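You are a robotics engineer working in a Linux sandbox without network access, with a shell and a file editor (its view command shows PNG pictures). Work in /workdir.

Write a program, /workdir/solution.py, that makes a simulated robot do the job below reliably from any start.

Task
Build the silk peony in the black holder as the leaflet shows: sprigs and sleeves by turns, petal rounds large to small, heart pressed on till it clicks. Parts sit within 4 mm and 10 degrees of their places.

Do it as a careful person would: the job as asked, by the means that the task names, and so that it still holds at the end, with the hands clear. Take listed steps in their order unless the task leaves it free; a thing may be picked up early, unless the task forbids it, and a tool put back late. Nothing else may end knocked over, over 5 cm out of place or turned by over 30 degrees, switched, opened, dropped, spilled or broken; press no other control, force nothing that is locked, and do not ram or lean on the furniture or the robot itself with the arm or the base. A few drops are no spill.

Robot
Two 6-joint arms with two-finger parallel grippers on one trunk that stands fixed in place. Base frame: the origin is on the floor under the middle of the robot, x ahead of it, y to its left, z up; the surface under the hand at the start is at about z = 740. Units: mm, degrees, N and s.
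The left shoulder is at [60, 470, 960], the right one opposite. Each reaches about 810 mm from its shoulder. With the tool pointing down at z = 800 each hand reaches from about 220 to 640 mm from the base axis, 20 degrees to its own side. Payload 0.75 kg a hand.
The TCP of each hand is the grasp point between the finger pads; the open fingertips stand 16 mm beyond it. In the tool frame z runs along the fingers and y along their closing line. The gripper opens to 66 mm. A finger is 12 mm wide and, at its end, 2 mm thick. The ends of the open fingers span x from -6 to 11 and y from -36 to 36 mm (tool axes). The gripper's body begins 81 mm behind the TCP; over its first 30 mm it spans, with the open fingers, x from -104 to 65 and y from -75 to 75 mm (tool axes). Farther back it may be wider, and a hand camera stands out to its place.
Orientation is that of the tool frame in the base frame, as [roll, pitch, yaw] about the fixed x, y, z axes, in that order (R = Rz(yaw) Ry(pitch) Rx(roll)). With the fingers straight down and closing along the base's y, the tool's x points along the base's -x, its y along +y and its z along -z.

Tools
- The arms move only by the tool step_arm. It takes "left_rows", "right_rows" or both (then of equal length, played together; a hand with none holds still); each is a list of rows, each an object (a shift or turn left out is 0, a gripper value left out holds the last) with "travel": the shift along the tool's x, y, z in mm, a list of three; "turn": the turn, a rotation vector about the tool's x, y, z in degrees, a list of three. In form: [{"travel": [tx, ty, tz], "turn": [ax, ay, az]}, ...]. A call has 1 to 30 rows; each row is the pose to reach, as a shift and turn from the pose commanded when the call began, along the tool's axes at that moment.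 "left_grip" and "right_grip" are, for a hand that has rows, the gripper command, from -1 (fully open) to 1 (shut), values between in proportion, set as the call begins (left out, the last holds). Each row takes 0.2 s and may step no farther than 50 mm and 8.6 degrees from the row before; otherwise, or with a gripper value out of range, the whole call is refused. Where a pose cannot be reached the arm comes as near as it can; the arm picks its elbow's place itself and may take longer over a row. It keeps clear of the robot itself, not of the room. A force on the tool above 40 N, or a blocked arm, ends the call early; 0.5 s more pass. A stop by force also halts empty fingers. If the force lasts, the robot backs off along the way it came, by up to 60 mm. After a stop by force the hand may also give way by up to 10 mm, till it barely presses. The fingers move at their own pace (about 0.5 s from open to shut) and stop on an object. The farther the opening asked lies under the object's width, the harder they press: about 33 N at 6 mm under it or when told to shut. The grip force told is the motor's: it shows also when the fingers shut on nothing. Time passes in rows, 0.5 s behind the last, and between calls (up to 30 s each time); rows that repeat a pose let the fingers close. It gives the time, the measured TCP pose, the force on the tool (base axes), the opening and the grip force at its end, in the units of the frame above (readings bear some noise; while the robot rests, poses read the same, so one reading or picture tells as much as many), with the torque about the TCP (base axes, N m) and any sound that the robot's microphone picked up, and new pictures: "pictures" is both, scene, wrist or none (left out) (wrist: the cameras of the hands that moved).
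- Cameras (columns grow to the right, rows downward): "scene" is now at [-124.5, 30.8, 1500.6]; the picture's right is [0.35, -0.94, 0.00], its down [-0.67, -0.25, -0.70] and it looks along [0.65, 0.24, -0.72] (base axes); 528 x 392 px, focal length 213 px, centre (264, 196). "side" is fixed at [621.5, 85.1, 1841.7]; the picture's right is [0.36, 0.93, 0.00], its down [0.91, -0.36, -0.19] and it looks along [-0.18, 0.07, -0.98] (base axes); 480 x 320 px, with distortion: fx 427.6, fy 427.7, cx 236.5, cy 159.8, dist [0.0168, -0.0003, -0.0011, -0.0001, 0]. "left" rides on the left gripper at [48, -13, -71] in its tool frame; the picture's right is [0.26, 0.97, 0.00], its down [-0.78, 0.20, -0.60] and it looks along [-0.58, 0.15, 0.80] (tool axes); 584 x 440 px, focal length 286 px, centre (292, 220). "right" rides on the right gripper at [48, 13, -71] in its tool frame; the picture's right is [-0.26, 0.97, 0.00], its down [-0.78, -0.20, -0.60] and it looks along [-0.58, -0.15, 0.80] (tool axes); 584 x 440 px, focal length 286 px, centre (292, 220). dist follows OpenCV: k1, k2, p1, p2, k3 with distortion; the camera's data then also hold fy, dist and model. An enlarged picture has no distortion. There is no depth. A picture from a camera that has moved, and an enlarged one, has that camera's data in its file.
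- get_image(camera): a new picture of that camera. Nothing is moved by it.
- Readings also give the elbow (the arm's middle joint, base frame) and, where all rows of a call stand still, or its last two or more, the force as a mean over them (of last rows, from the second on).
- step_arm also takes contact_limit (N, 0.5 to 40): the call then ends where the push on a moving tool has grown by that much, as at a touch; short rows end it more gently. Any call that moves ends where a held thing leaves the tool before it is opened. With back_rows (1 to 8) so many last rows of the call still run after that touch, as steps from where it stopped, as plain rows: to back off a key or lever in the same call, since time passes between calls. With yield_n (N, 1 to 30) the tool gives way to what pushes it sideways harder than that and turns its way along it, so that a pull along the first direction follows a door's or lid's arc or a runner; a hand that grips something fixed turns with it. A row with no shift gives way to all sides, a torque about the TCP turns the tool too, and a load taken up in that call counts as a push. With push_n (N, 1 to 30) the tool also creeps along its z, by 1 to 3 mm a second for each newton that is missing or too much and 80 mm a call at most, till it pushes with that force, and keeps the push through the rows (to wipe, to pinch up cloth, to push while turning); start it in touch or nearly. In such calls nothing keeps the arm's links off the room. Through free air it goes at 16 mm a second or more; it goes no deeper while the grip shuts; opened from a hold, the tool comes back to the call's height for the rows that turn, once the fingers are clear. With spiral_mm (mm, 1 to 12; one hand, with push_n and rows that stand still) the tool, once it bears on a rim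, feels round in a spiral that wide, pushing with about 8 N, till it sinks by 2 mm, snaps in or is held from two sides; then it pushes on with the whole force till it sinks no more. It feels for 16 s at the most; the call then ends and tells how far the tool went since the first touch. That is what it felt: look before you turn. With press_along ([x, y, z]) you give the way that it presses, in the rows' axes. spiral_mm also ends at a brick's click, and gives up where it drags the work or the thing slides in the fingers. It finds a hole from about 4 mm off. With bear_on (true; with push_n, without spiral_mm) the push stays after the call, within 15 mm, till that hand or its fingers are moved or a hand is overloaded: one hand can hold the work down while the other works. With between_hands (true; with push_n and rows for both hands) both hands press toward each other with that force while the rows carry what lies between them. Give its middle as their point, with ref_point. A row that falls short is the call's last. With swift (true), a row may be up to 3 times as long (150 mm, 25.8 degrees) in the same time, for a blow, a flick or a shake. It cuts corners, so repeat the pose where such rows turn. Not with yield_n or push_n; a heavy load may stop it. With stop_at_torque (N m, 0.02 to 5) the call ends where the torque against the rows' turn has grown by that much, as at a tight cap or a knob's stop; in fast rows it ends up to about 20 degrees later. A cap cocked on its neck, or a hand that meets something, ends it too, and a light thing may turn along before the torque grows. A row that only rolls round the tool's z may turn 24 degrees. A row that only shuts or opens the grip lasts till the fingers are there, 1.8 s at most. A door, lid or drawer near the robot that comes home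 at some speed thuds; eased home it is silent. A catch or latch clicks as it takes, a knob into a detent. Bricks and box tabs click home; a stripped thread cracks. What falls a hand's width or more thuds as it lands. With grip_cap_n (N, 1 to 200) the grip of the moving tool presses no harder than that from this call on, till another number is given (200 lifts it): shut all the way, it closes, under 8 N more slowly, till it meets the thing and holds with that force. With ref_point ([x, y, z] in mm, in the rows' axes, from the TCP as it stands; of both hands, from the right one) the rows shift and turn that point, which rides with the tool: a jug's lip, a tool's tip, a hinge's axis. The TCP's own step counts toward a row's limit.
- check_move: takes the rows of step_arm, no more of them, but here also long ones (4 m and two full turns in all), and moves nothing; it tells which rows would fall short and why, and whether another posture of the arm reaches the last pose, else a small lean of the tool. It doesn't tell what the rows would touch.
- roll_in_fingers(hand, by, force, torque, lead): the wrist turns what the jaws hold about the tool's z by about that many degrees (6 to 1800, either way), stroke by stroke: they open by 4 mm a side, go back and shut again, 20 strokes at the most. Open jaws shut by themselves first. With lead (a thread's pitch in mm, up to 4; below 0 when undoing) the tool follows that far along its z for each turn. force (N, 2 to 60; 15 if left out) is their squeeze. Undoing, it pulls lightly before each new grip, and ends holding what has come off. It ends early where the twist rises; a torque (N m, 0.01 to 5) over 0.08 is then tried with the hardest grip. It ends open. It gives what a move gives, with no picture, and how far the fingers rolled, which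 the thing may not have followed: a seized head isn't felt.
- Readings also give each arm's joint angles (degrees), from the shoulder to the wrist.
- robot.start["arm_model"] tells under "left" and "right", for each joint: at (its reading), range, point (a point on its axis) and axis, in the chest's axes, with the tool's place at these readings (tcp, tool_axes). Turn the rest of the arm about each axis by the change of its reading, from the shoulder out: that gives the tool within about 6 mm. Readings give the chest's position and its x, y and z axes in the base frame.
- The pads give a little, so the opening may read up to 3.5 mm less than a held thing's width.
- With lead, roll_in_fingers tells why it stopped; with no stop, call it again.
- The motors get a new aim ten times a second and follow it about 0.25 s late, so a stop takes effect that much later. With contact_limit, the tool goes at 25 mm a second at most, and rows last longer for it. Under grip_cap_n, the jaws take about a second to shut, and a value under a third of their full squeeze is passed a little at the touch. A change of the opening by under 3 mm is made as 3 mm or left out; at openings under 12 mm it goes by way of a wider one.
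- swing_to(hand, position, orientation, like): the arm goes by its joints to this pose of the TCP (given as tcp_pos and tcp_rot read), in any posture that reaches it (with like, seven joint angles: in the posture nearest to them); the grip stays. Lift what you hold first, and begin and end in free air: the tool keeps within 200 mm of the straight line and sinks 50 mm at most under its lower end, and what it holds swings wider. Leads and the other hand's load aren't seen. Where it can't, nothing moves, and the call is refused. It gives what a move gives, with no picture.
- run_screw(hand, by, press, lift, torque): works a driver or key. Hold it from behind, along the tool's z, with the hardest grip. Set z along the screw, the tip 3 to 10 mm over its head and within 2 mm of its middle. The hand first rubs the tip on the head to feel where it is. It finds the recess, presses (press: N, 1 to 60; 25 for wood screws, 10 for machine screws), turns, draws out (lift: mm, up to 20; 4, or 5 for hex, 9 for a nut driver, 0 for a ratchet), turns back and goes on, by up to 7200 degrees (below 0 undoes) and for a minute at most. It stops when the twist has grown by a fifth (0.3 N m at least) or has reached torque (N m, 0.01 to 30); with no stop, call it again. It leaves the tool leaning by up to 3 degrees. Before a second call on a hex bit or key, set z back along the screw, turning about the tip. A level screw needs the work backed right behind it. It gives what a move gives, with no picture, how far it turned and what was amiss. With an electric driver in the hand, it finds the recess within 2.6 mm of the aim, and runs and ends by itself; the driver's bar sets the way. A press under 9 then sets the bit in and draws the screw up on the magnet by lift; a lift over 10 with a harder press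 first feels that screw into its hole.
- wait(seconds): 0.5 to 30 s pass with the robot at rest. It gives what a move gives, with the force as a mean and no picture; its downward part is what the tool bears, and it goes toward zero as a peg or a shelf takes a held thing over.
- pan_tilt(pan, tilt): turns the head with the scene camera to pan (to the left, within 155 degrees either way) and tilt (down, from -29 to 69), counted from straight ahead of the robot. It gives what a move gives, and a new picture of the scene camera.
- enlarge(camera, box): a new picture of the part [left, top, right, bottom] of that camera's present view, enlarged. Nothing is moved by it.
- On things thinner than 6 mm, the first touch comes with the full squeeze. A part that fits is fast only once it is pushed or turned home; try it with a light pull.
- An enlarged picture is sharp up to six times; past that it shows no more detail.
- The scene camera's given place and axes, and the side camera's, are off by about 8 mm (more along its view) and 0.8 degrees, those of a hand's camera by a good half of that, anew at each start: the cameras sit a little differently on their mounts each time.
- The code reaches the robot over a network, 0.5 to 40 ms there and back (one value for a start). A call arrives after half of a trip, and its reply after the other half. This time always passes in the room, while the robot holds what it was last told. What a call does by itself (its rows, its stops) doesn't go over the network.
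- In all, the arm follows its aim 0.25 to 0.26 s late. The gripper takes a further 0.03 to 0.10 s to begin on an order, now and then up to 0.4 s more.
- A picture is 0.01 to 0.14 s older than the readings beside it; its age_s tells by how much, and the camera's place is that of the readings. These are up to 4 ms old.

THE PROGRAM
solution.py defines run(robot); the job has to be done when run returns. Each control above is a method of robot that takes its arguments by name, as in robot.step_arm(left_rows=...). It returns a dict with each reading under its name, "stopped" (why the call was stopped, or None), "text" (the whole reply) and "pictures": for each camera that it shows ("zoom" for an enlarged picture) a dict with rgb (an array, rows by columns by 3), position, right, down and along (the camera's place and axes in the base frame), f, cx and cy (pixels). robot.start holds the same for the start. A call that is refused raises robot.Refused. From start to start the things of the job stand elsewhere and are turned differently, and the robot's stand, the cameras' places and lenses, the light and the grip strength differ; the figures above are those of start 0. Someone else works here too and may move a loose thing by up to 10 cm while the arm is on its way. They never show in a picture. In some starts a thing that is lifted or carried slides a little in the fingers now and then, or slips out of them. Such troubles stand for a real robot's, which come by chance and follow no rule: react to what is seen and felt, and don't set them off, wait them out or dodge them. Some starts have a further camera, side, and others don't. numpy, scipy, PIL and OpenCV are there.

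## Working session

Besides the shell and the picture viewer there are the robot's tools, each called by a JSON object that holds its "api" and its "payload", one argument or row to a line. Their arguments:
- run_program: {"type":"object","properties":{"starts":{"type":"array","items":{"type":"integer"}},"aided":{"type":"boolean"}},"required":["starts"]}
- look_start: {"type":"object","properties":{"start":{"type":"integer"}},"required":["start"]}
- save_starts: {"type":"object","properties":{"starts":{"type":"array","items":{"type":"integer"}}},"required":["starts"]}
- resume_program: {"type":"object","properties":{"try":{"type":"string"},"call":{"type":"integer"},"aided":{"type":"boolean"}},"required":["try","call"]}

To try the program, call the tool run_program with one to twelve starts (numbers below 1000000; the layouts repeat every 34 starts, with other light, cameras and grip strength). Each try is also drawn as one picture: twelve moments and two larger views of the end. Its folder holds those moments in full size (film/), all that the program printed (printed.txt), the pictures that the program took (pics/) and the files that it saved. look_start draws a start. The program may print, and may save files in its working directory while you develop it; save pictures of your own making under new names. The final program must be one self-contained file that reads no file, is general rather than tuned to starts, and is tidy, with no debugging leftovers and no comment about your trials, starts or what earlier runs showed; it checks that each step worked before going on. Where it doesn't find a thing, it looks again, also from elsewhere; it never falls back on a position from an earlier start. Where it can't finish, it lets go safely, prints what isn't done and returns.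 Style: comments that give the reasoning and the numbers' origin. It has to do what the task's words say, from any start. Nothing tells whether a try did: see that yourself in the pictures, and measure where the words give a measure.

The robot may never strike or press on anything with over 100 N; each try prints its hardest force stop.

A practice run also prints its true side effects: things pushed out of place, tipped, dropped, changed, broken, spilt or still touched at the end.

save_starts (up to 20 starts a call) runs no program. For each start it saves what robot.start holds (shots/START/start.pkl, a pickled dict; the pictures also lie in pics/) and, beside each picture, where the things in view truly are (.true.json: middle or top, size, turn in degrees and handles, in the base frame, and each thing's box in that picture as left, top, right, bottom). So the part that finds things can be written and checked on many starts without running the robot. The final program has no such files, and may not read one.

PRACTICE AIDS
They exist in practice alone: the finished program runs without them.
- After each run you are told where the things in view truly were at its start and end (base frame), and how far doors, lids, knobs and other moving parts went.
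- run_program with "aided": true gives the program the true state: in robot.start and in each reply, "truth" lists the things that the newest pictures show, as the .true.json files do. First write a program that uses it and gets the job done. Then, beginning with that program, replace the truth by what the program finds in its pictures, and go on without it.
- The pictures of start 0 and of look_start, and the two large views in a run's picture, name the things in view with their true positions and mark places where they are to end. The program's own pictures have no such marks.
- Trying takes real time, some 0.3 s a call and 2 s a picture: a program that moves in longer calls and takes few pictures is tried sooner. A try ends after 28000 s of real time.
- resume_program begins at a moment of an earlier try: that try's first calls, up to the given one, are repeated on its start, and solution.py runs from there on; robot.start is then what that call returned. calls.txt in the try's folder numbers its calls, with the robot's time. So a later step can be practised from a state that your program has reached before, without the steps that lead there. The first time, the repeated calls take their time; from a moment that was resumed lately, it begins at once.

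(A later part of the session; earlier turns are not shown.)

```bash
cd /workdir; cat src/70_job.py
```

```text
# ----------------------------------------------------------------- the table

class Bench:
    """Seeing and moving things on the table."""

    def __init__(self, robot):
        self.link, self.robot = Link(robot), robot
        self.left, self.right = Arm(self.link, "left"), Arm(self.link, "right")
        self.arms = [self.left, self.right]
        self.scene = self.white = self.room = None
        self.parts = []                     # what stands on the table
        self.tip, self.done = None, 0       # the wire's tip, and how many of the steps are done
        self.held = None                    # arm, part and grasp
        self.setbacks = 0                   # within the present step
        self.margin = 0                     # round the flower

    def find(self, kind, width=0):
        return [part for part in self.parts if part.kind == kind and part.width == width]

    def flower(self):
        """What the stem and the parts on it take up, as in Part.discs. A sprig may point any way."""
        discs = [(self.tip, 8, TIP + 10)] if self.done else []
        for (kind, width), seat in list(zip(STEPS, SEATS))[1:self.done]:
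            _, radius, top = Part(kind, seat * UP, width=width).discs()[-1]
            discs.append((self.tip, (FLOWER_RADIUS if kind == "sprig" else radius) + self.margin, top))
        return discs

    def heights(self, *without):
        return self.room.heights([disc for part in self.parts if part not in without for disc in part.discs()] + self.flower())

    def other(self, arm):
        return self.right if arm is self.left else self.left

    def room_for(self, arm, heights=None):
        return clearance(arm, self.other(arm), heights or self.heights())

    def travel(self, arm, joints, heights=None):
        corners = None if joints is None else plan_path(arm.joints(), joints, self.room_for(arm, heights))
        log("travel", arm.side, joints, corners and len(corners))
        if corners is None:
            raise Trouble(f"the {arm.side} arm has no free way")
        arm.follow(corners)

    def park(self, arm):
        """Out of the scene camera's view of the table, and out of the other arm's way."""
        joints = arm.solve(np.array([290, -520 * MIRROR[arm.side], 1080.0]), lean(-10 * MIRROR[arm.side], 10))
        if self.room is None:               # the hands start far above the table
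            arm.follow([joints])
        elif abs(arm.joints() - joints).max() > 8:
            self.travel(arm, joints)

    def park_both(self):
        for arm in self.arms:
            self.park(arm)

    def scene_view(self, point, width):
        box = enlarge_box(View(self.robot.start["pictures"]["scene"], *self.scene), point, width)
        return View(self.robot.enlarge(camera="scene", box=box)["pictures"]["zoom"], *self.scene)

    def scene_views(self):
        self.park_both()
        return [self.scene_view(np.array([x, y, TABLE]), 400) for y in (-360, -80, 200, 480) for x in (370, 640)]

    def flower_outline(self):
        return cylinder(self.tip, max(radius for _, radius, _ in self.flower()) + 6, TABLE + 45, TIP + 10) if self.done else None

    def survey(self, views):
        survey = Survey(views, self.white, self.flower_outline())
        # What stood on the table where the flower now hides it is taken to be still there.
        hidden = [part for part in self.parts if self.done and part.top[2] < TABLE + 100 and survey.hides(part)]
        self.parts, self.room = survey.parts + hidden, Room(survey)
        # A calyx that is tipped or lies on a sprig shows only in part, and so passes for one sleeve too many.
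        sleeves, sprigs = self.find("sleeve"), self.find("sprig")
        if len(sleeves) > STEPS[self.done:].count(("sleeve", 0)) and not self.find("calyx"):
            min(sleeves, key=lambda part: min((norm(part.top - sprig.top) for sprig in sprigs), default=0)).kind = "calyx"
        log("survey", [(str(p), p.top.round().tolist()) for p in self.parts], len(hidden))

    def search(self, kind, width):
        """Look for such a part with the hands' cameras, all round the holder: the flower hides some table from the head."""
        marks = circle(at_height(self.tip, TABLE), 170, 8)
        for arm in self.arms:
            arm.set_opening(66)
            for joints in study_poses(arm, marks, 10):
                if not self.find(kind, width) and self.room_for(arm)(joints)[0] > 35:
                    self.travel(arm, joints)
                    view = arm.look()
                    view.covered = arm.covered
                    seen = Survey([view], arm.white, self.flower_outline()).parts
                    log("search", [(str(p), p.top.round().tolist()) for p in seen])
                    self.parts += [part for part in seen if (part.kind, part.width) == (kind, width)]
            self.park(arm)

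    def calibrate(self):
        """The readings are degrees off. The hubs, seen from many postures and by the scene camera, tell by how much."""
        told = self.scene = told_pose(self.link.move("pan_tilt", pan=8, tilt=47)["pictures"]["scene"])
        tiles = self.scene_views()
        self.white = table_colour(tiles)
        self.survey(tiles)
        studies = []
        for arm in self.arms:
            views = []
            for joints in study_poses(arm, [part.top for part in self.parts if part.kind in ("round", "holder", "sprig")], 14):
                self.travel(arm, joints)
                views.append(arm.look())
            self.park(arm)
            arm.covered, arm.corners = find_fingers(arm, views)
            for view in views:
                view.covered = arm.covered
            arm.white = table_colour(views)
            studies.append((views, arm.white))
        # First only the rounds and the holder, which cannot be mistaken for each other; then every hole, close to its place.
        for window, kinds in ((60, ("round", "holder")), (9, ("round", "holder", "sprig", "calyx", "sleeve"))):
            parts = [part for part in self.parts if part.kind in kinds]
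            sightings = [[(number, pixel - view.centre, view.focal, view.joints) for view in views for number, part in enumerate(parts)
                          if views is tiles or norm(view.place - part.top) < 450
                          if (pixel := find_hole(view, white, part, 9 if views is tiles else window)) is not None]
                         for views, white in studies + [(tiles, self.white)]]
            if min(map(len, sightings)) < 8:
                raise Trouble("too few hubs were seen to calibrate the arms")
            values, miss = adjust(self.arms, told, parts, sightings)
            self.scene = told[0] + values[36:39], turn(values[39:42]) @ told[1]
            for arm, errors, (views, _) in zip(self.arms, values[:36].reshape(2, 18), studies):
                arm.errors = errors
                for view in views:
                    view.place, view.axes = arm.camera(view.joints)
            for view in tiles:
                view.place, view.axes = self.scene
            self.survey(tiles)
        log("calibrated", miss, list(map(len, sightings)), values[:42])
        for part, top in zip(parts, values[42:].reshape(-1, 3)):
            twin = min(self.find(part.kind, part.width), key=lambda other: norm(other.top - top))
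            if norm(twin.top - top) < 14 and top[2] > twin.top[2] - 2.5:        # else it was another part's hole
                twin.top = top

    def fits(self, arm, grasp, heights, elbow):
        """Whether the arm gets to the grasp and out again, its elbow bent by that much at least, touching nothing."""
        joints = arm.solve(grasp.tcp, grasp.axes)
        return (joints is not None and joints[2] > elbow and joints[1] < JOINT_HIGH[1] - (elbow - JOINT_LOW[2]) / 4
                and (grasp.tcp - HAND * grasp.axes[:, 2])[0] > 258      # check_move refuses low wrists nearer than 250
                and heights.gap(grasp.tcp + finger_points(grasp.opening + 1) @ grasp.axes.T, exact=True) > grasp.room
                and heights.gap(arm_points(arm, joints, BODY))[0] > 8
                and arm.solve(grasp.tcp + 45 * UP - 8 * arm.outward(grasp.tcp), grasp.axes) is not None)

    def grasps(self, arm, part, heights, elbows=(36, 22)):
        """The ways in which the arm can take the part, best first."""
        out = azimuth_of(arm.outward(part.top))
        if part.lying():                  # leaning back, so that a quarter turn forward sets it upright
            halves = (0, 180) if part.kind == "sleeve" else (0,)
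            options = [(abs(tilt + 30) / 10, azimuth_of(part.axis) + half, tilt) for half in halves for tilt in (-30, -15, 0, 15, 30)]
        else:
            yaws = [(0, out + swing) for swing in range(-180, 180, 15)]
            if part.kind == "sprig":        # the fingers must come down between the leaves
                yaws = [(abs(skew) / 12, part.yaw + half + skew) for half in (0, 180) for skew in range(-40, 41, 10)]
            options = [(cost + abs(tilt - 18) / 8, yaw, tilt) for cost, yaw in yaws for tilt in (-25, -12, 0, 10, 18, 24, 30, *range(34, 56, 3))
                       if tilt <= STEEPEST.get(part.width, 43)]
        random = np.random.default_rng(self.setbacks)       # what has failed is not tried in just the same way again
        options.sort(key=lambda option: option[0] + abs(wrap(option[1] - out)) / 45 + min(self.setbacks, 1) * random.uniform())
        if reach(arm.side, part.top) < SPAN + 30:
            for elbow, (_, yaw, tilt) in itertools.product(elbows, options):
                if self.fits(arm, grasp := Grasp(part, yaw, tilt), heights, elbow):
                    yield grasp

    def come_down(self, arm, offset, point, axes, tolerance):
        """Ever shorter steps, all downward and outward: joints that never reverse keep their lag, so the last is exact."""
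        out, pushes = arm.outward(point), []
        for height in (28, 18, 11, 6, 3, 1, 0, 0, 0, 0):
            goal = point + height * (UP - 0.2 * out)
            goal[2] = min(goal[2], arm.point(offset)[2])
            arm.approach(offset, goal, axes if height > 10 else None, pace=4)
            miss = point - arm.point(offset)
            pushes.append(arm.value("wrist_force")[2])
            if height < 4 and miss[2] > -0.8 and norm(miss[:2]) < tolerance + max(miss[2], 0) / 3:      # each correction lets it sag
                break
            if height < 15 and pushes[-1] > max(np.median(pushes[:3]), 3) + 6:       # sinking joints read 3 N or more; this is a touch
                break
        log("down", miss, turn_of(arm.pose()[1] @ axes.T), np.array(pushes))
        return miss

    def inspect(self, arm, part, views):
        """Set the part's place, and how a small one lies, by close pictures from two sides."""
        top, axis, miss = None, UP, np.inf
        if part.kind in PROFILE:
            top, axis, miss = fit_outline(views, arm.white, part)
            log("outline", part, top, axis, miss)
        tipped = part.kind == "calyx" and miss < 1.2 and 0.3 < axis[2] < 0.85       # shadows under its sepals would pass for its hole
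        if miss > 0.45 and not (tipped or part.lying()):        # no round outline of its own, or one that merges with a neighbour's
            pixels = [match_hole(view, arm.white, part, 26 if part.width else 18, part.top) for view in views]
            if all(pixel is not None for pixel in pixels):
                (top, miss), axis = triangulate(views, pixels), UP
        if miss > 2.5 or top is None or axis[2] < -0.5:
            raise Trouble(f"the {part} is not where it was, or stands on its head")
        log("inspect", part, top, top - part.top, miss)
        # The depth is the least sure, but the table, the 8 mm pin board and the stem's rest are level and of known height.
        height = top[2] - (6 if part.width else 2) * miss
        if axis[2] > 0.99:
            axis, level = UP, TABLE + HUB_HEIGHT[part.kind] + 8 * (height > TABLE + HUB_HEIGHT[part.kind] + 4)
        elif abs(axis[2]) < 0.25 and part.kind == "stem":
            axis, level = heading(azimuth_of(axis)), STEM_REST if top[2] > STEM_REST - 6 else TABLE + 5.5
        elif abs(axis[2]) < 0.14 and part.kind == "sleeve":
            axis, level = heading(azimuth_of(axis)), TABLE + 5.5 + 8 * (top[2] > TABLE + 9.5)
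        else:                           # it rests on the lowest point of its outline
            if tipped:
                axis = turn(TIPPED * heading(azimuth_of(axis) + 90)) @ UP
            level = TABLE + max((HUB_HEIGHT[part.kind] - z) * axis[2] + radius * norm(axis[:2]) for radius, z in PROFILE[part.kind])
        if tipped or height < level + (10 if part.kind == "stem" else 3.5):
            top = views[-1].on_level(views[-1].pixel(top), level)
        part.top, part.axis = top, axis

    def first_look(self, arm, part, grasp, heights):
        """A posture above the grasp and to its side, so that this view and the one from just above it give the depth."""
        hand = np.r_[BODY, finger_points(grasp.opening)]
        needed = np.concatenate([circle(part.top - part.axis * HUB_HEIGHT[part.kind] * share, 14, 8) for share in (0, 0.5, 1)])
        for aside, up, back in itertools.product((50, -50, 30, -30, 0), (100, 70), (25, 0, 50, -25, 75)):
            joints = arm.solve(grasp.tcp + up * UP - back * heading(grasp.yaw) + aside * grasp.axes[:, 1], grasp.axes)
            if joints is not None and arm.sees(joints, needed) and heights.gap(arm_points(arm, joints, hand))[0] > 20:
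                return joints
        return arm.solve(grasp.tcp + 45 * UP - 8 * arm.outward(part.top), grasp.axes)

    def take(self, arm, part, grasp):
        """Look at the part closely, grip it and lift it. False if it lies otherwise or elsewhere than the grasp was meant for."""
        self.park(self.other(arm))
        heights, out = self.heights(), arm.outward(part.top)
        arm.set_opening(grasp.opening)
        self.travel(arm, joints := self.first_look(arm, part, grasp, heights), heights)
        if not arm.sees(arm.joints(), circle(part.top, 12, 8)):     # a rising arm ends up to 35 mm low
            log("sagged", arm.approach(np.zeros(3), *true_chain(arm.side, joints, arm.errors)[:2]), arm.sees(arm.joints(), circle(part.top, 12, 8)))
        middle, width = part.top - part.axis * HUB_HEIGHT[part.kind] / 2, max(75, 50 + 1.4 * HUB_HEIGHT[part.kind])
        views = [arm.look(middle, width + 20)]
        arm.approach(grasp.offset, grasp.point + 42 * UP - 8 * out, grasp.axes)
        if not arm.sees(arm.joints(), circle(part.top, 6, 8)):      # the camera sits 13 mm aside: let it look between the fingers
            arm.approach(grasp.offset, grasp.point + 42 * UP + 0.45 * arm.mount[0][1] * grasp.axes[:, 1], grasp.axes)
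        views.append(arm.look(middle, width))
        top, axis = part.top, part.axis
        self.inspect(arm, part, views)
        if abs(axis @ part.axis) < 0.7 or norm((top - part.top)[:2]) > 15:
            return False
        grasp = Grasp(part, azimuth_of(part.axis * np.sign(part.axis @ heading(grasp.yaw))) if part.lying() else grasp.yaw, grasp.tilt)
        tolerance = min((grasp.opening - grasp.width) / 6, 1.8)
        if self.come_down(arm, grasp.offset, grasp.point, grasp.axes, tolerance)[2] > 2.2:      # a joint gave way: once more
            arm.leave(45 * UP - 10 * out)
            self.come_down(arm, grasp.offset, grasp.point, grasp.axes, 1.5 * tolerance)
        arm.set_opening(0, grip_cap_n=grasp.force)
        # The fingers have centred it; along their other axes it sits where it stood.
        tcp, axes = arm.pose()
        grasp.up = unit(axes.T @ grasp.axes @ grasp.up * [1, 0, 1])
        grasp.foot = axes.T @ (grasp.tcp + grasp.axes @ grasp.foot - tcp) * [1, 0, 1]
        log("gripped", part, arm.opening(), grasp.yaw, grasp.tilt, grasp.up, grasp.foot)
        if not -4 < arm.opening() - grasp.width < 2:
            raise Trouble(f"the {part} was not gripped")
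        self.parts.remove(part)
        self.held = arm, part, grasp
        arm.load = (np.concatenate([circle(at_height(middle, z), radius, 12) for middle, radius, top in part.discs()[::2]
                                    for z in (top, grasp.point[2] - 4)]) - tcp) @ axes
        arm.leave(75 * UP - 12 * out)
        if not self.holds():
            raise Trouble(f"the {part} did not stay in the fingers")
        return True

    def holds(self):
        return self.held is not None and self.held[0].opening() > 4

    def let_go(self, opening, away):
        arm = self.held[0]
        self.held, arm.load = None, arm.load[:0]
        arm.set_opening(opening)
        log("opened", opening, arm.opening())
        arm.leave(away)

    def free_place(self, arm, part, grasp, wanted, passing):
        """The part as it would stand on the handiest bare spot that is wanted, and the yaw of the hand that puts it there.

        The spot is in the left hand's reach if the part is passing, else outside the shared patch."""
        chart, heights = self.room.chart, self.heights()
        room = cv2.distanceTransform(np.uint8(self.room.spare & (heights.exact == TABLE)), cv2.DIST_L2, 5)
        spots = chart.points[::9, ::9].reshape(-1, 3) * [1, 1, 0] + TABLE * UP
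        far = np.maximum(reach(arm.side, spots), reach("left", spots) * passing)
        usable = (far < SPAN - 10) & (passing | ~shared(spots)) & (room[chart.index(spots)] > 20)
        spots, far = spots[usable], far[usable]
        cost = norm(spots - part.top) / 3 + 2 * np.maximum(0, far - 560) + 6 * np.maximum(0, 45 - room[chart.index(spots)])
        options, refused = [], []
        for swing in range(-180, 180, 15):
            askew = abs(wrap(grasp.yaw + swing - azimuth_of((spots - SHOULDER[arm.side]).T)))
            free = np.all([room[chart.index(spots + middle)] > radius + 6 for middle, radius, _ in part.moved(0 * UP, swing).discs()], 0)
            options += [(cost[k] + askew[k], k, swing) for k in np.flatnonzero(free & (askew < (181 if part.lying() else 80)))]
        for _, k, swing in sorted(options):
            moved, turned = part.moved(spots[k], swing), swing * (part.kind == "sprig" or part.lying())
            if any(turned == other and norm(spots[k] - spot) < 20 for spot, other in refused):
                continue
            if self.fits(arm, Grasp(moved, grasp.yaw + swing, grasp.tilt + TIPPED * (part.lying() and not moved.lying())), heights, 32):
                if wanted(moved):
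                    return moved, grasp.yaw + swing
                refused.append((spots[k], turned))
        return None

    def put(self, moved, yaw):
        """Set the held part down in that place."""
        arm, part, grasp = self.held
        goal, out = Grasp(moved, yaw, grasp.tilt), arm.outward(moved.top)
        axes = goal.axes if moved.lying() else grasp.upright(yaw)
        point = goal.tcp + goal.axes @ goal.foot
        self.travel(arm, arm.solve(point + 45 * UP - 8 * out - axes @ grasp.foot, axes))
        self.come_down(arm, grasp.foot, point, axes, 4)
        part.top, part.yaw, part.axis = moved.top, moved.yaw, moved.axis
        self.parts.append(part)
        self.let_go(grasp.opening, 75 * UP - 12 * out)

    def relocation(self, part, wanted, arms=None, passing=True):
        """Arm, grasp, place and yaw that bring the part to a free place that is wanted; None if none of the arms can."""
        for arm in arms or sorted(self.arms, key=lambda arm: reach(arm.side, part.top)):
            least = -90
            for grasp in itertools.islice(self.grasps(arm, part, self.heights(part)), 100):
                if grasp.tilt > least:          # only a hand that leans more gets farther
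                    if place := self.free_place(arm, part, grasp, wanted, passing):
                        return arm, grasp, *place
                    least = grasp.tilt + 8
        return None

    def relocate(self, part, *wishes):
        """False if there is no way. True if the part was moved, or was found to lie otherwise than was thought."""
        if plan := self.relocation(part, *wishes):
            arm, grasp, moved, yaw = plan
            log("relocate", part, arm.side, part.top, moved.top, yaw)
            if self.take(arm, part, grasp):
                self.put(moved, yaw)
        return plan is not None

    def draw_near(self, part):
        """Lift a cup whose hub is out of reach by its nearest petal, and set it down closer. False if neither hand can."""
        heights, radius = self.heights(part), part.width / 2
        for arm, far, aside, tilt in itertools.product(sorted(self.arms, key=lambda arm: reach(arm.side, part.top)),
                                                       (70, 50, 30), (0, 20, -20, 40, -40, 55, -55), (25, 35, 45)):
            # One finger goes inside the cup and one outside, 9 mm down its wall, which slopes like the hand.
            out = arm.outward(part.top)
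            way, grasp = -heading(azimuth_of(out) + aside), Grasp(part, azimuth_of(out), tilt)
            grasp.axes, grasp.opening = grasp.axes @ turn([0, 0, 90 * MIRROR[arm.side]]), 24
            point = at_height(part.top - out * (radius - 4), TABLE + CUP_HEIGHT[part.width] - 9)
            grasp.tcp, end = point - grasp.axes @ PAD, copy.copy(grasp)
            end.tcp = grasp.tcp + far * way
            lane = np.concatenate([circle(part.top + way * along, radius + 4) for along in range(20, far + 11, 10)])
            if (heights.exact[heights.chart.index(lane)] == TABLE).all() and all(self.fits(arm, pose, heights, 22) for pose in (grasp, end)):
                log("draw", part, arm.side, part.top, far, aside, tilt)
                self.park(self.other(arm))
                arm.set_opening(grasp.opening)
                self.travel(arm, arm.solve(grasp.tcp + 45 * UP - 8 * out, grasp.axes))
                self.come_down(arm, PAD, point, grasp.axes, 2)
                arm.set_opening(0, grip_cap_n=8)
                log("pinched", arm.opening(), arm.value("grip_force"), arm.value("wrist_force"))
                log("look", arm.look(part.top, 110) and "")
                arm.leave(30 * UP - 6 * out)
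                arm.approach(PAD, point + far * way + 30 * UP - 8 * out, grasp.axes)
                log("look", arm.look(part.top + far * way + 20 * UP, 110) and "")
                self.come_down(arm, PAD, point + far * way + UP, grasp.axes, 4)
                arm.set_opening(grasp.opening)
                part.top = part.top + far * way
                log("look", arm.look(part.top, 110) and "")
                arm.leave(60 * UP - 30 * out)
                return True
        return False
```

```bash
cd /workdir; cat src/80_flower.py
```

```text
# ---------------------------------------------------------------- the flower

HOVER = 50      # this far above the tip, a camera level with the tip sees into a hub from 14 degrees below


class Florist(Bench):
    """The left hand threads, since the holder stands on its side; the right hand's camera guides it."""

    def __init__(self, robot):
        super().__init__(robot)
        self.ring = None                # top of the holder's bore
        self.leaves = None              # direction of the last sprig's leaves

    def mouth(self):
        """Where the next part has to go in."""
        return self.tip if self.done else self.ring

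    def rims(self):
        """Height of the highest thing on the wire."""
        return max([top for _, _, top in self.flower()[1:]], default=SEATS[0])

    def depth(self, part, grasp):
        """How far the part is led in; it slides the rest."""
        if part.kind == "stem":         # the fingers stay 28 mm over the holder
            return 24
        if grasp.width > 15:            # fingers outside the part would wedge in the cup below as they open: 12 mm over its rim
            return TIP - self.rims() + (PAD - grasp.foot) @ grasp.up - 12
        return min(TIP - SEATS[self.done - 1] - 4, 85)      # the wire stays 10 mm off the gripper's body

    def over(self, height):
        """From the mouth to the part, at this height of its way down. Over a far holder that way slants, to save reach."""
        slant = np.clip((reach("left", self.tip) - 625) / HOVER, 0, 0.33) if self.done else 0      # more would turn the elbow back
        return height * UP - slant * max(height - 10, 0) * self.left.outward(self.tip)

    def threading_pose(self, part, grasp, bend, staggered):
        """Yaw and axes with which the left hand can lead the part in, its elbow and wrist bent by that much at least."""
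        out = azimuth_of(self.left.outward(self.tip))
        yaws = out + np.array(sorted(range(-180, 180, 15), key=abs))
        if part.kind == "sprig" and staggered and self.leaves is not None:      # the leaflet turns each sprig by 60 degrees
            yaws = grasp.yaw + self.leaves + 60 - part.yaw + np.array([0, 180])
        # A round's hub has 6 degrees of play on the wire. Some is spent on reach where the hand cannot lean more in the cup.
        cramped = bend < 35 and grasp.tilt == STEEPEST.get(part.width)
        for askew, yaw in itertools.product((0, 4.5) if cramped else (0,), yaws):
            axes = grasp.upright(yaw, askew)
            ends = (self.left.solve(self.mouth() + self.over(height) - axes @ grasp.foot, axes) for height in (HOVER + 10, 10, -self.depth(part, grasp)))
            if all(joints is not None and min(joints[2] + 6, joints[4] + 10) > bend and abs(joints[[3, 5]]).max() < 190 - bend for joints in ends):
                return yaw, axes
        return None

    def threading_grasp(self, part, staggered=False):
        """The best way for the left hand to take the part where it stands and thread it; None if there is none."""
        if part.kind == "calyx" and part.lying():
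            return None
        grasps = list(itertools.islice(self.grasps(self.left, part, self.heights(part)), 150))
        for bend, grasp in itertools.product((42, 31), grasps):
            if self.threading_pose(part, grasp, bend, staggered):
                return grasp
        return None

    def at_turn(self, part):
        """The scene as it will be when the last part of this kind is wanted."""
        turns, later = {step: done for done, step in enumerate(STEPS)}, copy.copy(self)
        later.done, later.margin = turns[part.kind, part.width], 4      # parts are put down up to 4 mm off the aim
        later.parts = [other for other in self.parts if turns.get((other.kind, other.width), later.done) >= later.done]
        return later

    def set_aside(self, part, arms, apart=lambda moved: True):
        """Move a part out of the shared patch: to the right, or to where the left hand will get it at its turn."""
        later = self.at_turn(part)
        return self.relocate(part, lambda moved: apart(moved) and (reach("left", moved.top) > SPAN > reach("right", moved.top) + 100
                                                                   or later.threading_grasp(moved)), arms, False)

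    def clear_round(self, part, within):
        """Set aside the nearest small part that is within so many mm of this one, if that can help to take this one."""
        near = sorted((other for other in self.parts if other is not part and part.distance(other) < within
                       and other.kind in ("sleeve", "calyx", "stamen", "heart")), key=part.distance)
        return (near and any(next(self.grasps(arm, part, self.heights(part, *near)), None) for arm in self.arms)
                and any(self.set_aside(other, self.arms, lambda moved: part.distance(moved) > 70) for other in near))

    def unblock(self, part):
        """One move that helps a part which cannot be fetched at its turn. False if there is none.

        Parts only ever go from the right to the shared patch and on to the left, so this comes to an end."""
        if not any(next(self.grasps(arm, part, self.heights(part)), None) for arm in self.arms):
            return 0 < part.width < 122 and self.draw_near(part) or self.clear_round(part, 70)
        if self.set_aside(part, [self.left]):
            return True
        later = self.at_turn(part)
        crowd = sorted((other for other in later.parts if shared(other.top) and other.kind != "holder"), key=lambda other: other.top[0] + other.top[1] / 2)
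        if next(later.grasps(self.right, part, later.heights(part)), None) and any(self.set_aside(other, [self.left]) for other in crowd):
            return True
        return not self.threading_grasp(part) and self.relocate(part, self.threading_grasp)

    def prepare(self):
        """Move what the growing flower would put out of reach, while the table's middle is still open."""
        def blocked(part):
            later = self.at_turn(part)
            return not (later.threading_grasp(part) or later.relocation(part, later.threading_grasp))

        for _ in range(20):
            parts = sorted((part for part in self.parts if part.kind not in ("holder", "stem")), key=lambda part: reach("left", part.top))
            if not any(blocked(part) and not log("blocked", part) and self.unblock(part) for part in parts):
                break

    def lift_off(self, width):
        """Put such a round back on the table if it has slipped into the flower's cup. False if it cannot be had there."""
        if not width or width in OUTSIDE:
            return False
        part = Part("round", at_height(self.tip, self.rims()), width=width)
        view = self.scene_view(part.top, 180)
        if (pixel := match_hole(view, self.white, part, 55, part.top)) is None:
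            return False
        part.top = view.on_level(pixel, part.top[2])
        log("fallen", part.top, part.top - self.tip)
        for arm in self.arms:           # the fingers go into the cup, so only the wire is in their way
            if grasp := next(self.grasps(arm, part, self.room.heights(self.flower()[:1])), None):
                self.parts.append(part)
                self.take(arm, part, grasp)
                self.set_down()
                return True
        return False

    def fetch(self, kind, width):
        """Get such a part into the left hand, clearing it and bringing it within reach as needed."""
        if not self.find(kind, width) and not self.lift_off(width):
            self.search(kind, width)
        for _ in range(8):
            parts = sorted(self.find(kind, width), key=lambda part: reach("left", part.top))
            if not any(map(self.advance, parts)) and not any(map(self.unblock, parts)):
                break
            if self.held:
                return
        raise Trouble(f"the {Part(kind, UP, width=width)} " + ("cannot be reached" if parts else "is not in sight"))

    def advance(self, part):
        """One move toward having the part in the left hand. False if there is none."""
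        if part.kind == "sprig" and self.clear_round(part, 9):
            return True                 # it may have stood on a leaf
        for staggered in (True, False) if part.kind == "sprig" else (False,):
            if grasp := self.threading_grasp(part, staggered):
                self.take(self.left, part, grasp)
                return True
            if self.relocate(part, lambda moved: self.threading_grasp(moved, staggered)):
                return True
        return False

    def lane(self):
        """Points round the way from the waiting part to the mouth."""
        return np.concatenate([circle(self.mouth() + self.over(height), 14, 8) for height in np.linspace(-10, HOVER + 8, 7)])

    def watch_poses(self):
        """Two postures of the right arm, up to 80 degrees apart, whose camera has the mouth and the part in clear view."""
        arm, room_at, mouth, found = self.right, self.room_for(self.right), self.mouth(), {}
        # It looks down into the bore, and among the anthers; else up into the hub, as far as the rims leave the tip in sight.
        rise = {"stem": 180, "stamen": 100, "heart": 100}.get(self.held[1].kind, -20 if self.rims() < TIP - 20 else 0)
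        for azimuth in range(10, 130, 5):
            for distance, tilt, swing in itertools.product((205, 230, 260, 300), (78, 66), (0, -12, 12, -22, 22)):
                axes = lean(azimuth + swing, tilt - np.degrees(np.arctan2(max(rise, 0), distance)))
                eye = mouth + rise * UP - distance * heading(azimuth)
                joints = arm.solve(eye - axes @ arm.camera_on_hand(arm.errors)[0], axes)
                if (joints is not None and joints[1] < 62 and joints[2] > 32 and joints[4] > 20     # a stretched arm sticks
                        and arm.sees(joints, self.lane(), 8) and room_at(joints)[0] > 30):
                    found[azimuth] = joints, distance
                    break
        pairs = [(a, b) for a, b in itertools.combinations(found, 2) if b - a >= 35]
        if not pairs:
            raise Trouble("the right hand finds no place to watch from")
        random = np.random.default_rng(self.setbacks)
        pair = min(pairs, key=lambda pair: abs(pair[1] - pair[0] - 80) + sum(found[a][1] for a in pair) / 4 + 30 * self.setbacks * random.uniform())
        log("watch", [(a, found[a][1]) for a in pair])
        return sorted((found[a][0] for a in pair), key=lambda joints: norm(joints - arm.joints()))

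    def sight(self):
        """Where the left hand has to bring its grasp's foot, for the part to meet the mouth.

        Both are in the same pictures, so the watching camera's own errors cancel."""
        _, part, grasp = self.held
        arm, mouth, views, feet, mouths, ends = self.right, self.mouth(), [], [], [], []
        arm.set_opening(66)
        for joints in self.watch_poses():
            self.travel(arm, joints)
            for _ in range(4):          # a rising arm ends up to 35 mm low
                miss = arm.approach(np.zeros(3), *true_chain(arm.side, joints, arm.errors)[:2])
                log("watching", miss, arm.sees(arm.joints(), self.lane()))
                if norm(miss) < 12 and arm.sees(arm.joints(), self.lane()):
                    break
            feet.append(foot := self.left.point(grasp.foot))        # the waiting arm creeps by a millimetre or two
            views.append(view := arm.look((mouth + foot) / 2, 130 if self.setbacks else 110))
            mouths.append(find_end(view, arm.white, "wire", mouth, 12) if self.done else
                          match_hole(view, arm.white, Part("holder", mouth), 15, mouth))
            ends.append(find_end(view, arm.white, part.kind, foot, 15) if part.kind in ENDS else
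                        match_hole(view, arm.white, part, 26, foot))
            dump("foot", foot, mouth, str(part))
        if any(pixel is None for pixel in mouths):
            raise Trouble(f"the place for the {part} is not in sight")
        if any(pixel is None for pixel in ends):
            raise Trouble(f"the underside of the {part} is not in sight")
        seen, seen_miss = triangulate(views, mouths)
        for view, pixel, foot in zip(views, mouths, feet):
            view.place = seen - view.ray(pixel) * norm(seen - view.place) - foot
        offset, miss = triangulate(views, ends)
        log("sight", part, "mouth", seen - mouth, round(seen_miss, 2), "end", offset, round(miss, 2))
        if miss > 1 or seen_miss > 6:
            raise Trouble(f"the two views of the {part} disagree")
        self.tip = at_height(seen, TIP)
        if part.kind == "stem":
            self.ring = at_height(seen, mouth[2])
        return seen - offset

    def sink(self, offset, aim, by, axes=None):
        """Lower the left hand's command by so much and steer its point offset over aim. Gives what that then lacks to aim."""
        self.left.approach(offset, at_height(aim, self.left.point(offset)[2] - max(by, 0)), axes, pace=4)
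        return aim - self.left.point(offset)

    def line_up(self, offset, aim, axes, tolerance):
        """Come down to just above aim, and straight over it."""
        for height in (34, 22, 14, 9, 6, 4):
            self.sink(offset, aim + self.over(height), self.left.point(offset)[2] - aim[2] - height, axes if height > 10 else None)
        lack = aim - self.left.point(offset)
        for count in range(14):
            if norm(lack[:2]) < tolerance and lack[2] > -3:
                break
            lack = self.sink(offset, aim, min(-lack[2] - 1.5, 0.8))
        log("above", count, lack)
        return lack

    def enter(self, foot, aim, axes):
        """Bring the foot 4 mm past aim. False if it came to rest there instead."""
        # The 2.2 mm tip finds the 5 mm hole from 1.4 mm off, as the stem finds the bore; most of that is kept for errors of sight.
        lack = self.line_up(foot, aim, axes, 0.45)
        for _ in range(int((12 - lack[2]) / 2.5) + 1):      # the joints' friction alone may hold the hand back by 7 mm
            lack = self.sink(foot, aim, 2.5)
            log("enter", lack, self.left.value("wrist_force"))
            if lack[2] > 4:
                return norm(lack[:2]) < 3       # else it has slid down beside the wire
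        return False

    def thread(self):
        """Lead the held stem into the holder, or the held part onto the wire, and let go."""
        arm, part, grasp = self.held
        poses = (self.threading_pose(part, grasp, bend, staggered) for staggered in (True, False) for bend in (40, 29, 22))
        yaw, axes = next(filter(None, poses), (None, None))
        if yaw is None:
            raise Trouble(f"the {part} cannot be held over its place")
        self.travel(arm, arm.solve(self.mouth() + self.over(HOVER + 10) - axes @ grasp.foot, axes))
        for height in (HOVER + 3, HOVER):
            arm.approach(grasp.foot, self.mouth() + self.over(height), axes)
        aim, self.link.clicked = self.sight(), False
        if part.kind != "heart":        # the left hand will come down to where the right one stands
            self.park(self.right)
        if not self.enter(grasp.foot, aim, axes) and not self.link.clicked:
            arm.leave(HOVER * UP)
            raise Trouble(f"the {part} did not go in")
        # The stem has play in the holder and stays as it is nudged; each part that is led down draws it upright again.
        aim, self.tip = aim + (self.ring - self.tip) * [1, 1, 0], at_height(self.ring, TIP)
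        depth, lack = self.depth(part, grasp), aim - arm.point(grasp.foot)
        for _ in range(int(depth / 12) + 2):
            if lack[2] < depth - 3 or norm(lack[:2]) > 2:
                lack = self.sink(grasp.foot, aim, min(depth - lack[2] - 1, 12))
        log("led", depth, aim - arm.point(grasp.foot))
        if part.kind == "sprig":
            self.leaves = part.yaw + yaw - grasp.yaw
        if part.kind == "heart":
            self.press(grasp.foot, aim, axes)
        self.done += 1
        if part.kind == "stem":
            self.let_go(grasp.opening, 30 * UP - 70 * heading(yaw))
        else:
            self.let_go(grasp.width + (6 if grasp.width > 15 else 8), (TIP + 40 - arm.point(PAD)[2]) * UP)

    def seated(self, count):
        """Whether the scene camera shows a hub, not the bare wire, where the last of so many parts belongs."""
        top = self.ring + (self.tip - self.ring) * (SEATS[count - 1] - self.ring[2]) / (TIP - self.ring[2])
        view = self.scene_view(top, 140)
        line = top + np.arange(-12, 12, 0.5)[:, None] * unit(np.cross(top - view.place, UP))
        # Hubs are green or gold and 11 mm wide or more, the wire is 4; all round them has more blue.
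        width = 0.5 * (ndimage.map_coordinates(Colours(view.rgb, self.white).blue, view.pixel(line).T[::-1], order=1) < -0.12).sum()
        log("confirm", STEPS[count - 1], width)
        return width > 8

    def confirm(self):
        """The last part must be seen in its place; else that step counts as undone."""
        self.park_both()
        if not self.seated(self.done):
            self.done -= 1
            raise Trouble(f"the {STEPS[self.done][0]} is not in its place")

    def petals_shown(self):
        """The share of the watching camera's picture of the tip that the petals fill."""
        return Colours(self.right.look(self.tip, 105).rgb, self.right.white)["pink"].mean()

    def press(self, foot, aim, axes):
        """Push the heart home, harder and harder, till it clicks.

        It catches only if it is straight, so the fingers keep hold, and the soft wrist is turned against the load."""
        arm, (tcp, turned) = self.left, self.left.command
        for _ in range(36):             # a newton a step; push fits take up to 25 N, and the robot stops at 40
            if self.link.clicked or norm(arm.value("wrist_force")) > 37:
                break
            lack = self.sink(foot, aim, 2.5, axes)
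            log("press", lack, arm.value("wrist_force"), round(arm.command[0][2] - arm.read()[0][2]), turn_of(arm.pose()[1] @ axes.T))
        # Steering could now pry it off. On the straight way back to the unloaded command, friction keeps the hand still.
        arm.shift(tcp + 4 * UP - arm.command[0], turn_of(turned @ arm.command[1].T), pace=4)
        log("eased", aim - arm.point(foot), arm.value("wrist_force"), turn_of(arm.pose()[1] @ axes.T))
        if not self.link.clicked:       # a light pull tells: a heart that is fast lifts the flower
            before, height = self.petals_shown(), arm.point(foot)[2] + 7
            for _ in range(15):
                if arm.point(foot)[2] < height:
                    arm.approach(foot, at_height(aim, arm.point(foot)[2] + 3), axes)
            log("pulled", at_height(aim, height) - arm.point(foot), self.petals_shown() - before)
            if self.petals_shown() < before + 0.03:         # 7 mm make about 0.06
                raise Trouble("the heart did not click")

    def set_down(self):
        """Put what a hand holds, if anything, on the nearest free place."""
        if self.held:
            place = self.free_place(*self.held, lambda moved: True, True)
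            if place is None:
                raise Trouble(f"there is no place to put the {self.held[1]} down")
            self.put(*place)

    def recover(self):
        """Get the hands clear and see anew how things stand."""
        if not self.holds():
            self.held = None
        for arm in self.arms:
            if not (self.held and arm is self.held[0]):
                arm.load = arm.load[:0]
                arm.set_opening(np.clip(arm.opening() + 10, 22, 66))        # it may have shut on something
            if arm.point(PAD)[2] < TABLE + 60:
                arm.leave(75 * UP)
            elif self.done and norm((arm.point(PAD) - self.tip)[:2]) < 40 and arm.point(PAD)[2] < TIP + 40:
                arm.leave((TIP + 55 - arm.point(PAD)[2]) * UP)      # up along the wire
        self.park_both()
        for arm in self.arms:
            arm.settle()
        if self.done == 1 or self.done and self.seated(self.done - 1):      # else a fallen part hides the hubs
            self.confirm()
        if self.room:
            self.survey(self.scene_views())
        if self.held:       # a new grip may do better, above all on the five-sided heart, which can sit askew in the fingers
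            arm, part, _ = self.held
            if arm is self.right or (part.kind, part.width) != STEPS[self.done] or part.kind == "heart" or self.setbacks % 2 == 0:
                self.set_down()

    def step(self):
        if not self.done:
            if not self.find("holder"):
                raise Trouble("the holder is not in sight")
            self.ring = self.find("holder")[0].top
            self.tip = at_height(self.ring, TIP)
        if not self.held:
            if not self.done:
                self.prepare()
            self.fetch(*STEPS[self.done])
        self.thread()
        self.confirm()

    def attempt(self, action):
        """Up to twelve tries, each after a new look at things."""
        for self.setbacks in range(12):
            try:
                if self.setbacks:
                    self.recover()
                return action()
            except (Trouble, self.robot.Refused) as trouble:
                log("TROUBLE", trouble)
                last = trouble
        raise Trouble(last)

    def give_up(self):
        """Put down what is held and take the hands away, as far as that still works."""
        for action in (self.recover, self.set_down, self.park_both):
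            try:
                action()
            except (Trouble, self.robot.Refused) as trouble:
                print(f"While letting go: {trouble}.")


def run(robot):
    florist = Florist(robot)
    try:
        florist.attempt(florist.calibrate)
        for _ in range(2 * len(STEPS)):     # a step that is found undone is done again, but not for ever
            florist.attempt(florist.step)
            if florist.done == len(STEPS):
                print("The peony is built, and its heart has clicked home.")
                return
        raise Trouble("parts keep coming off")
    except Trouble as trouble:
        florist.give_up()
        print(f"Not finished: {trouble}. Still to go on:", ", ".join(str(Part(kind, UP, width=width)) for kind, width in STEPS[florist.done:]))
```

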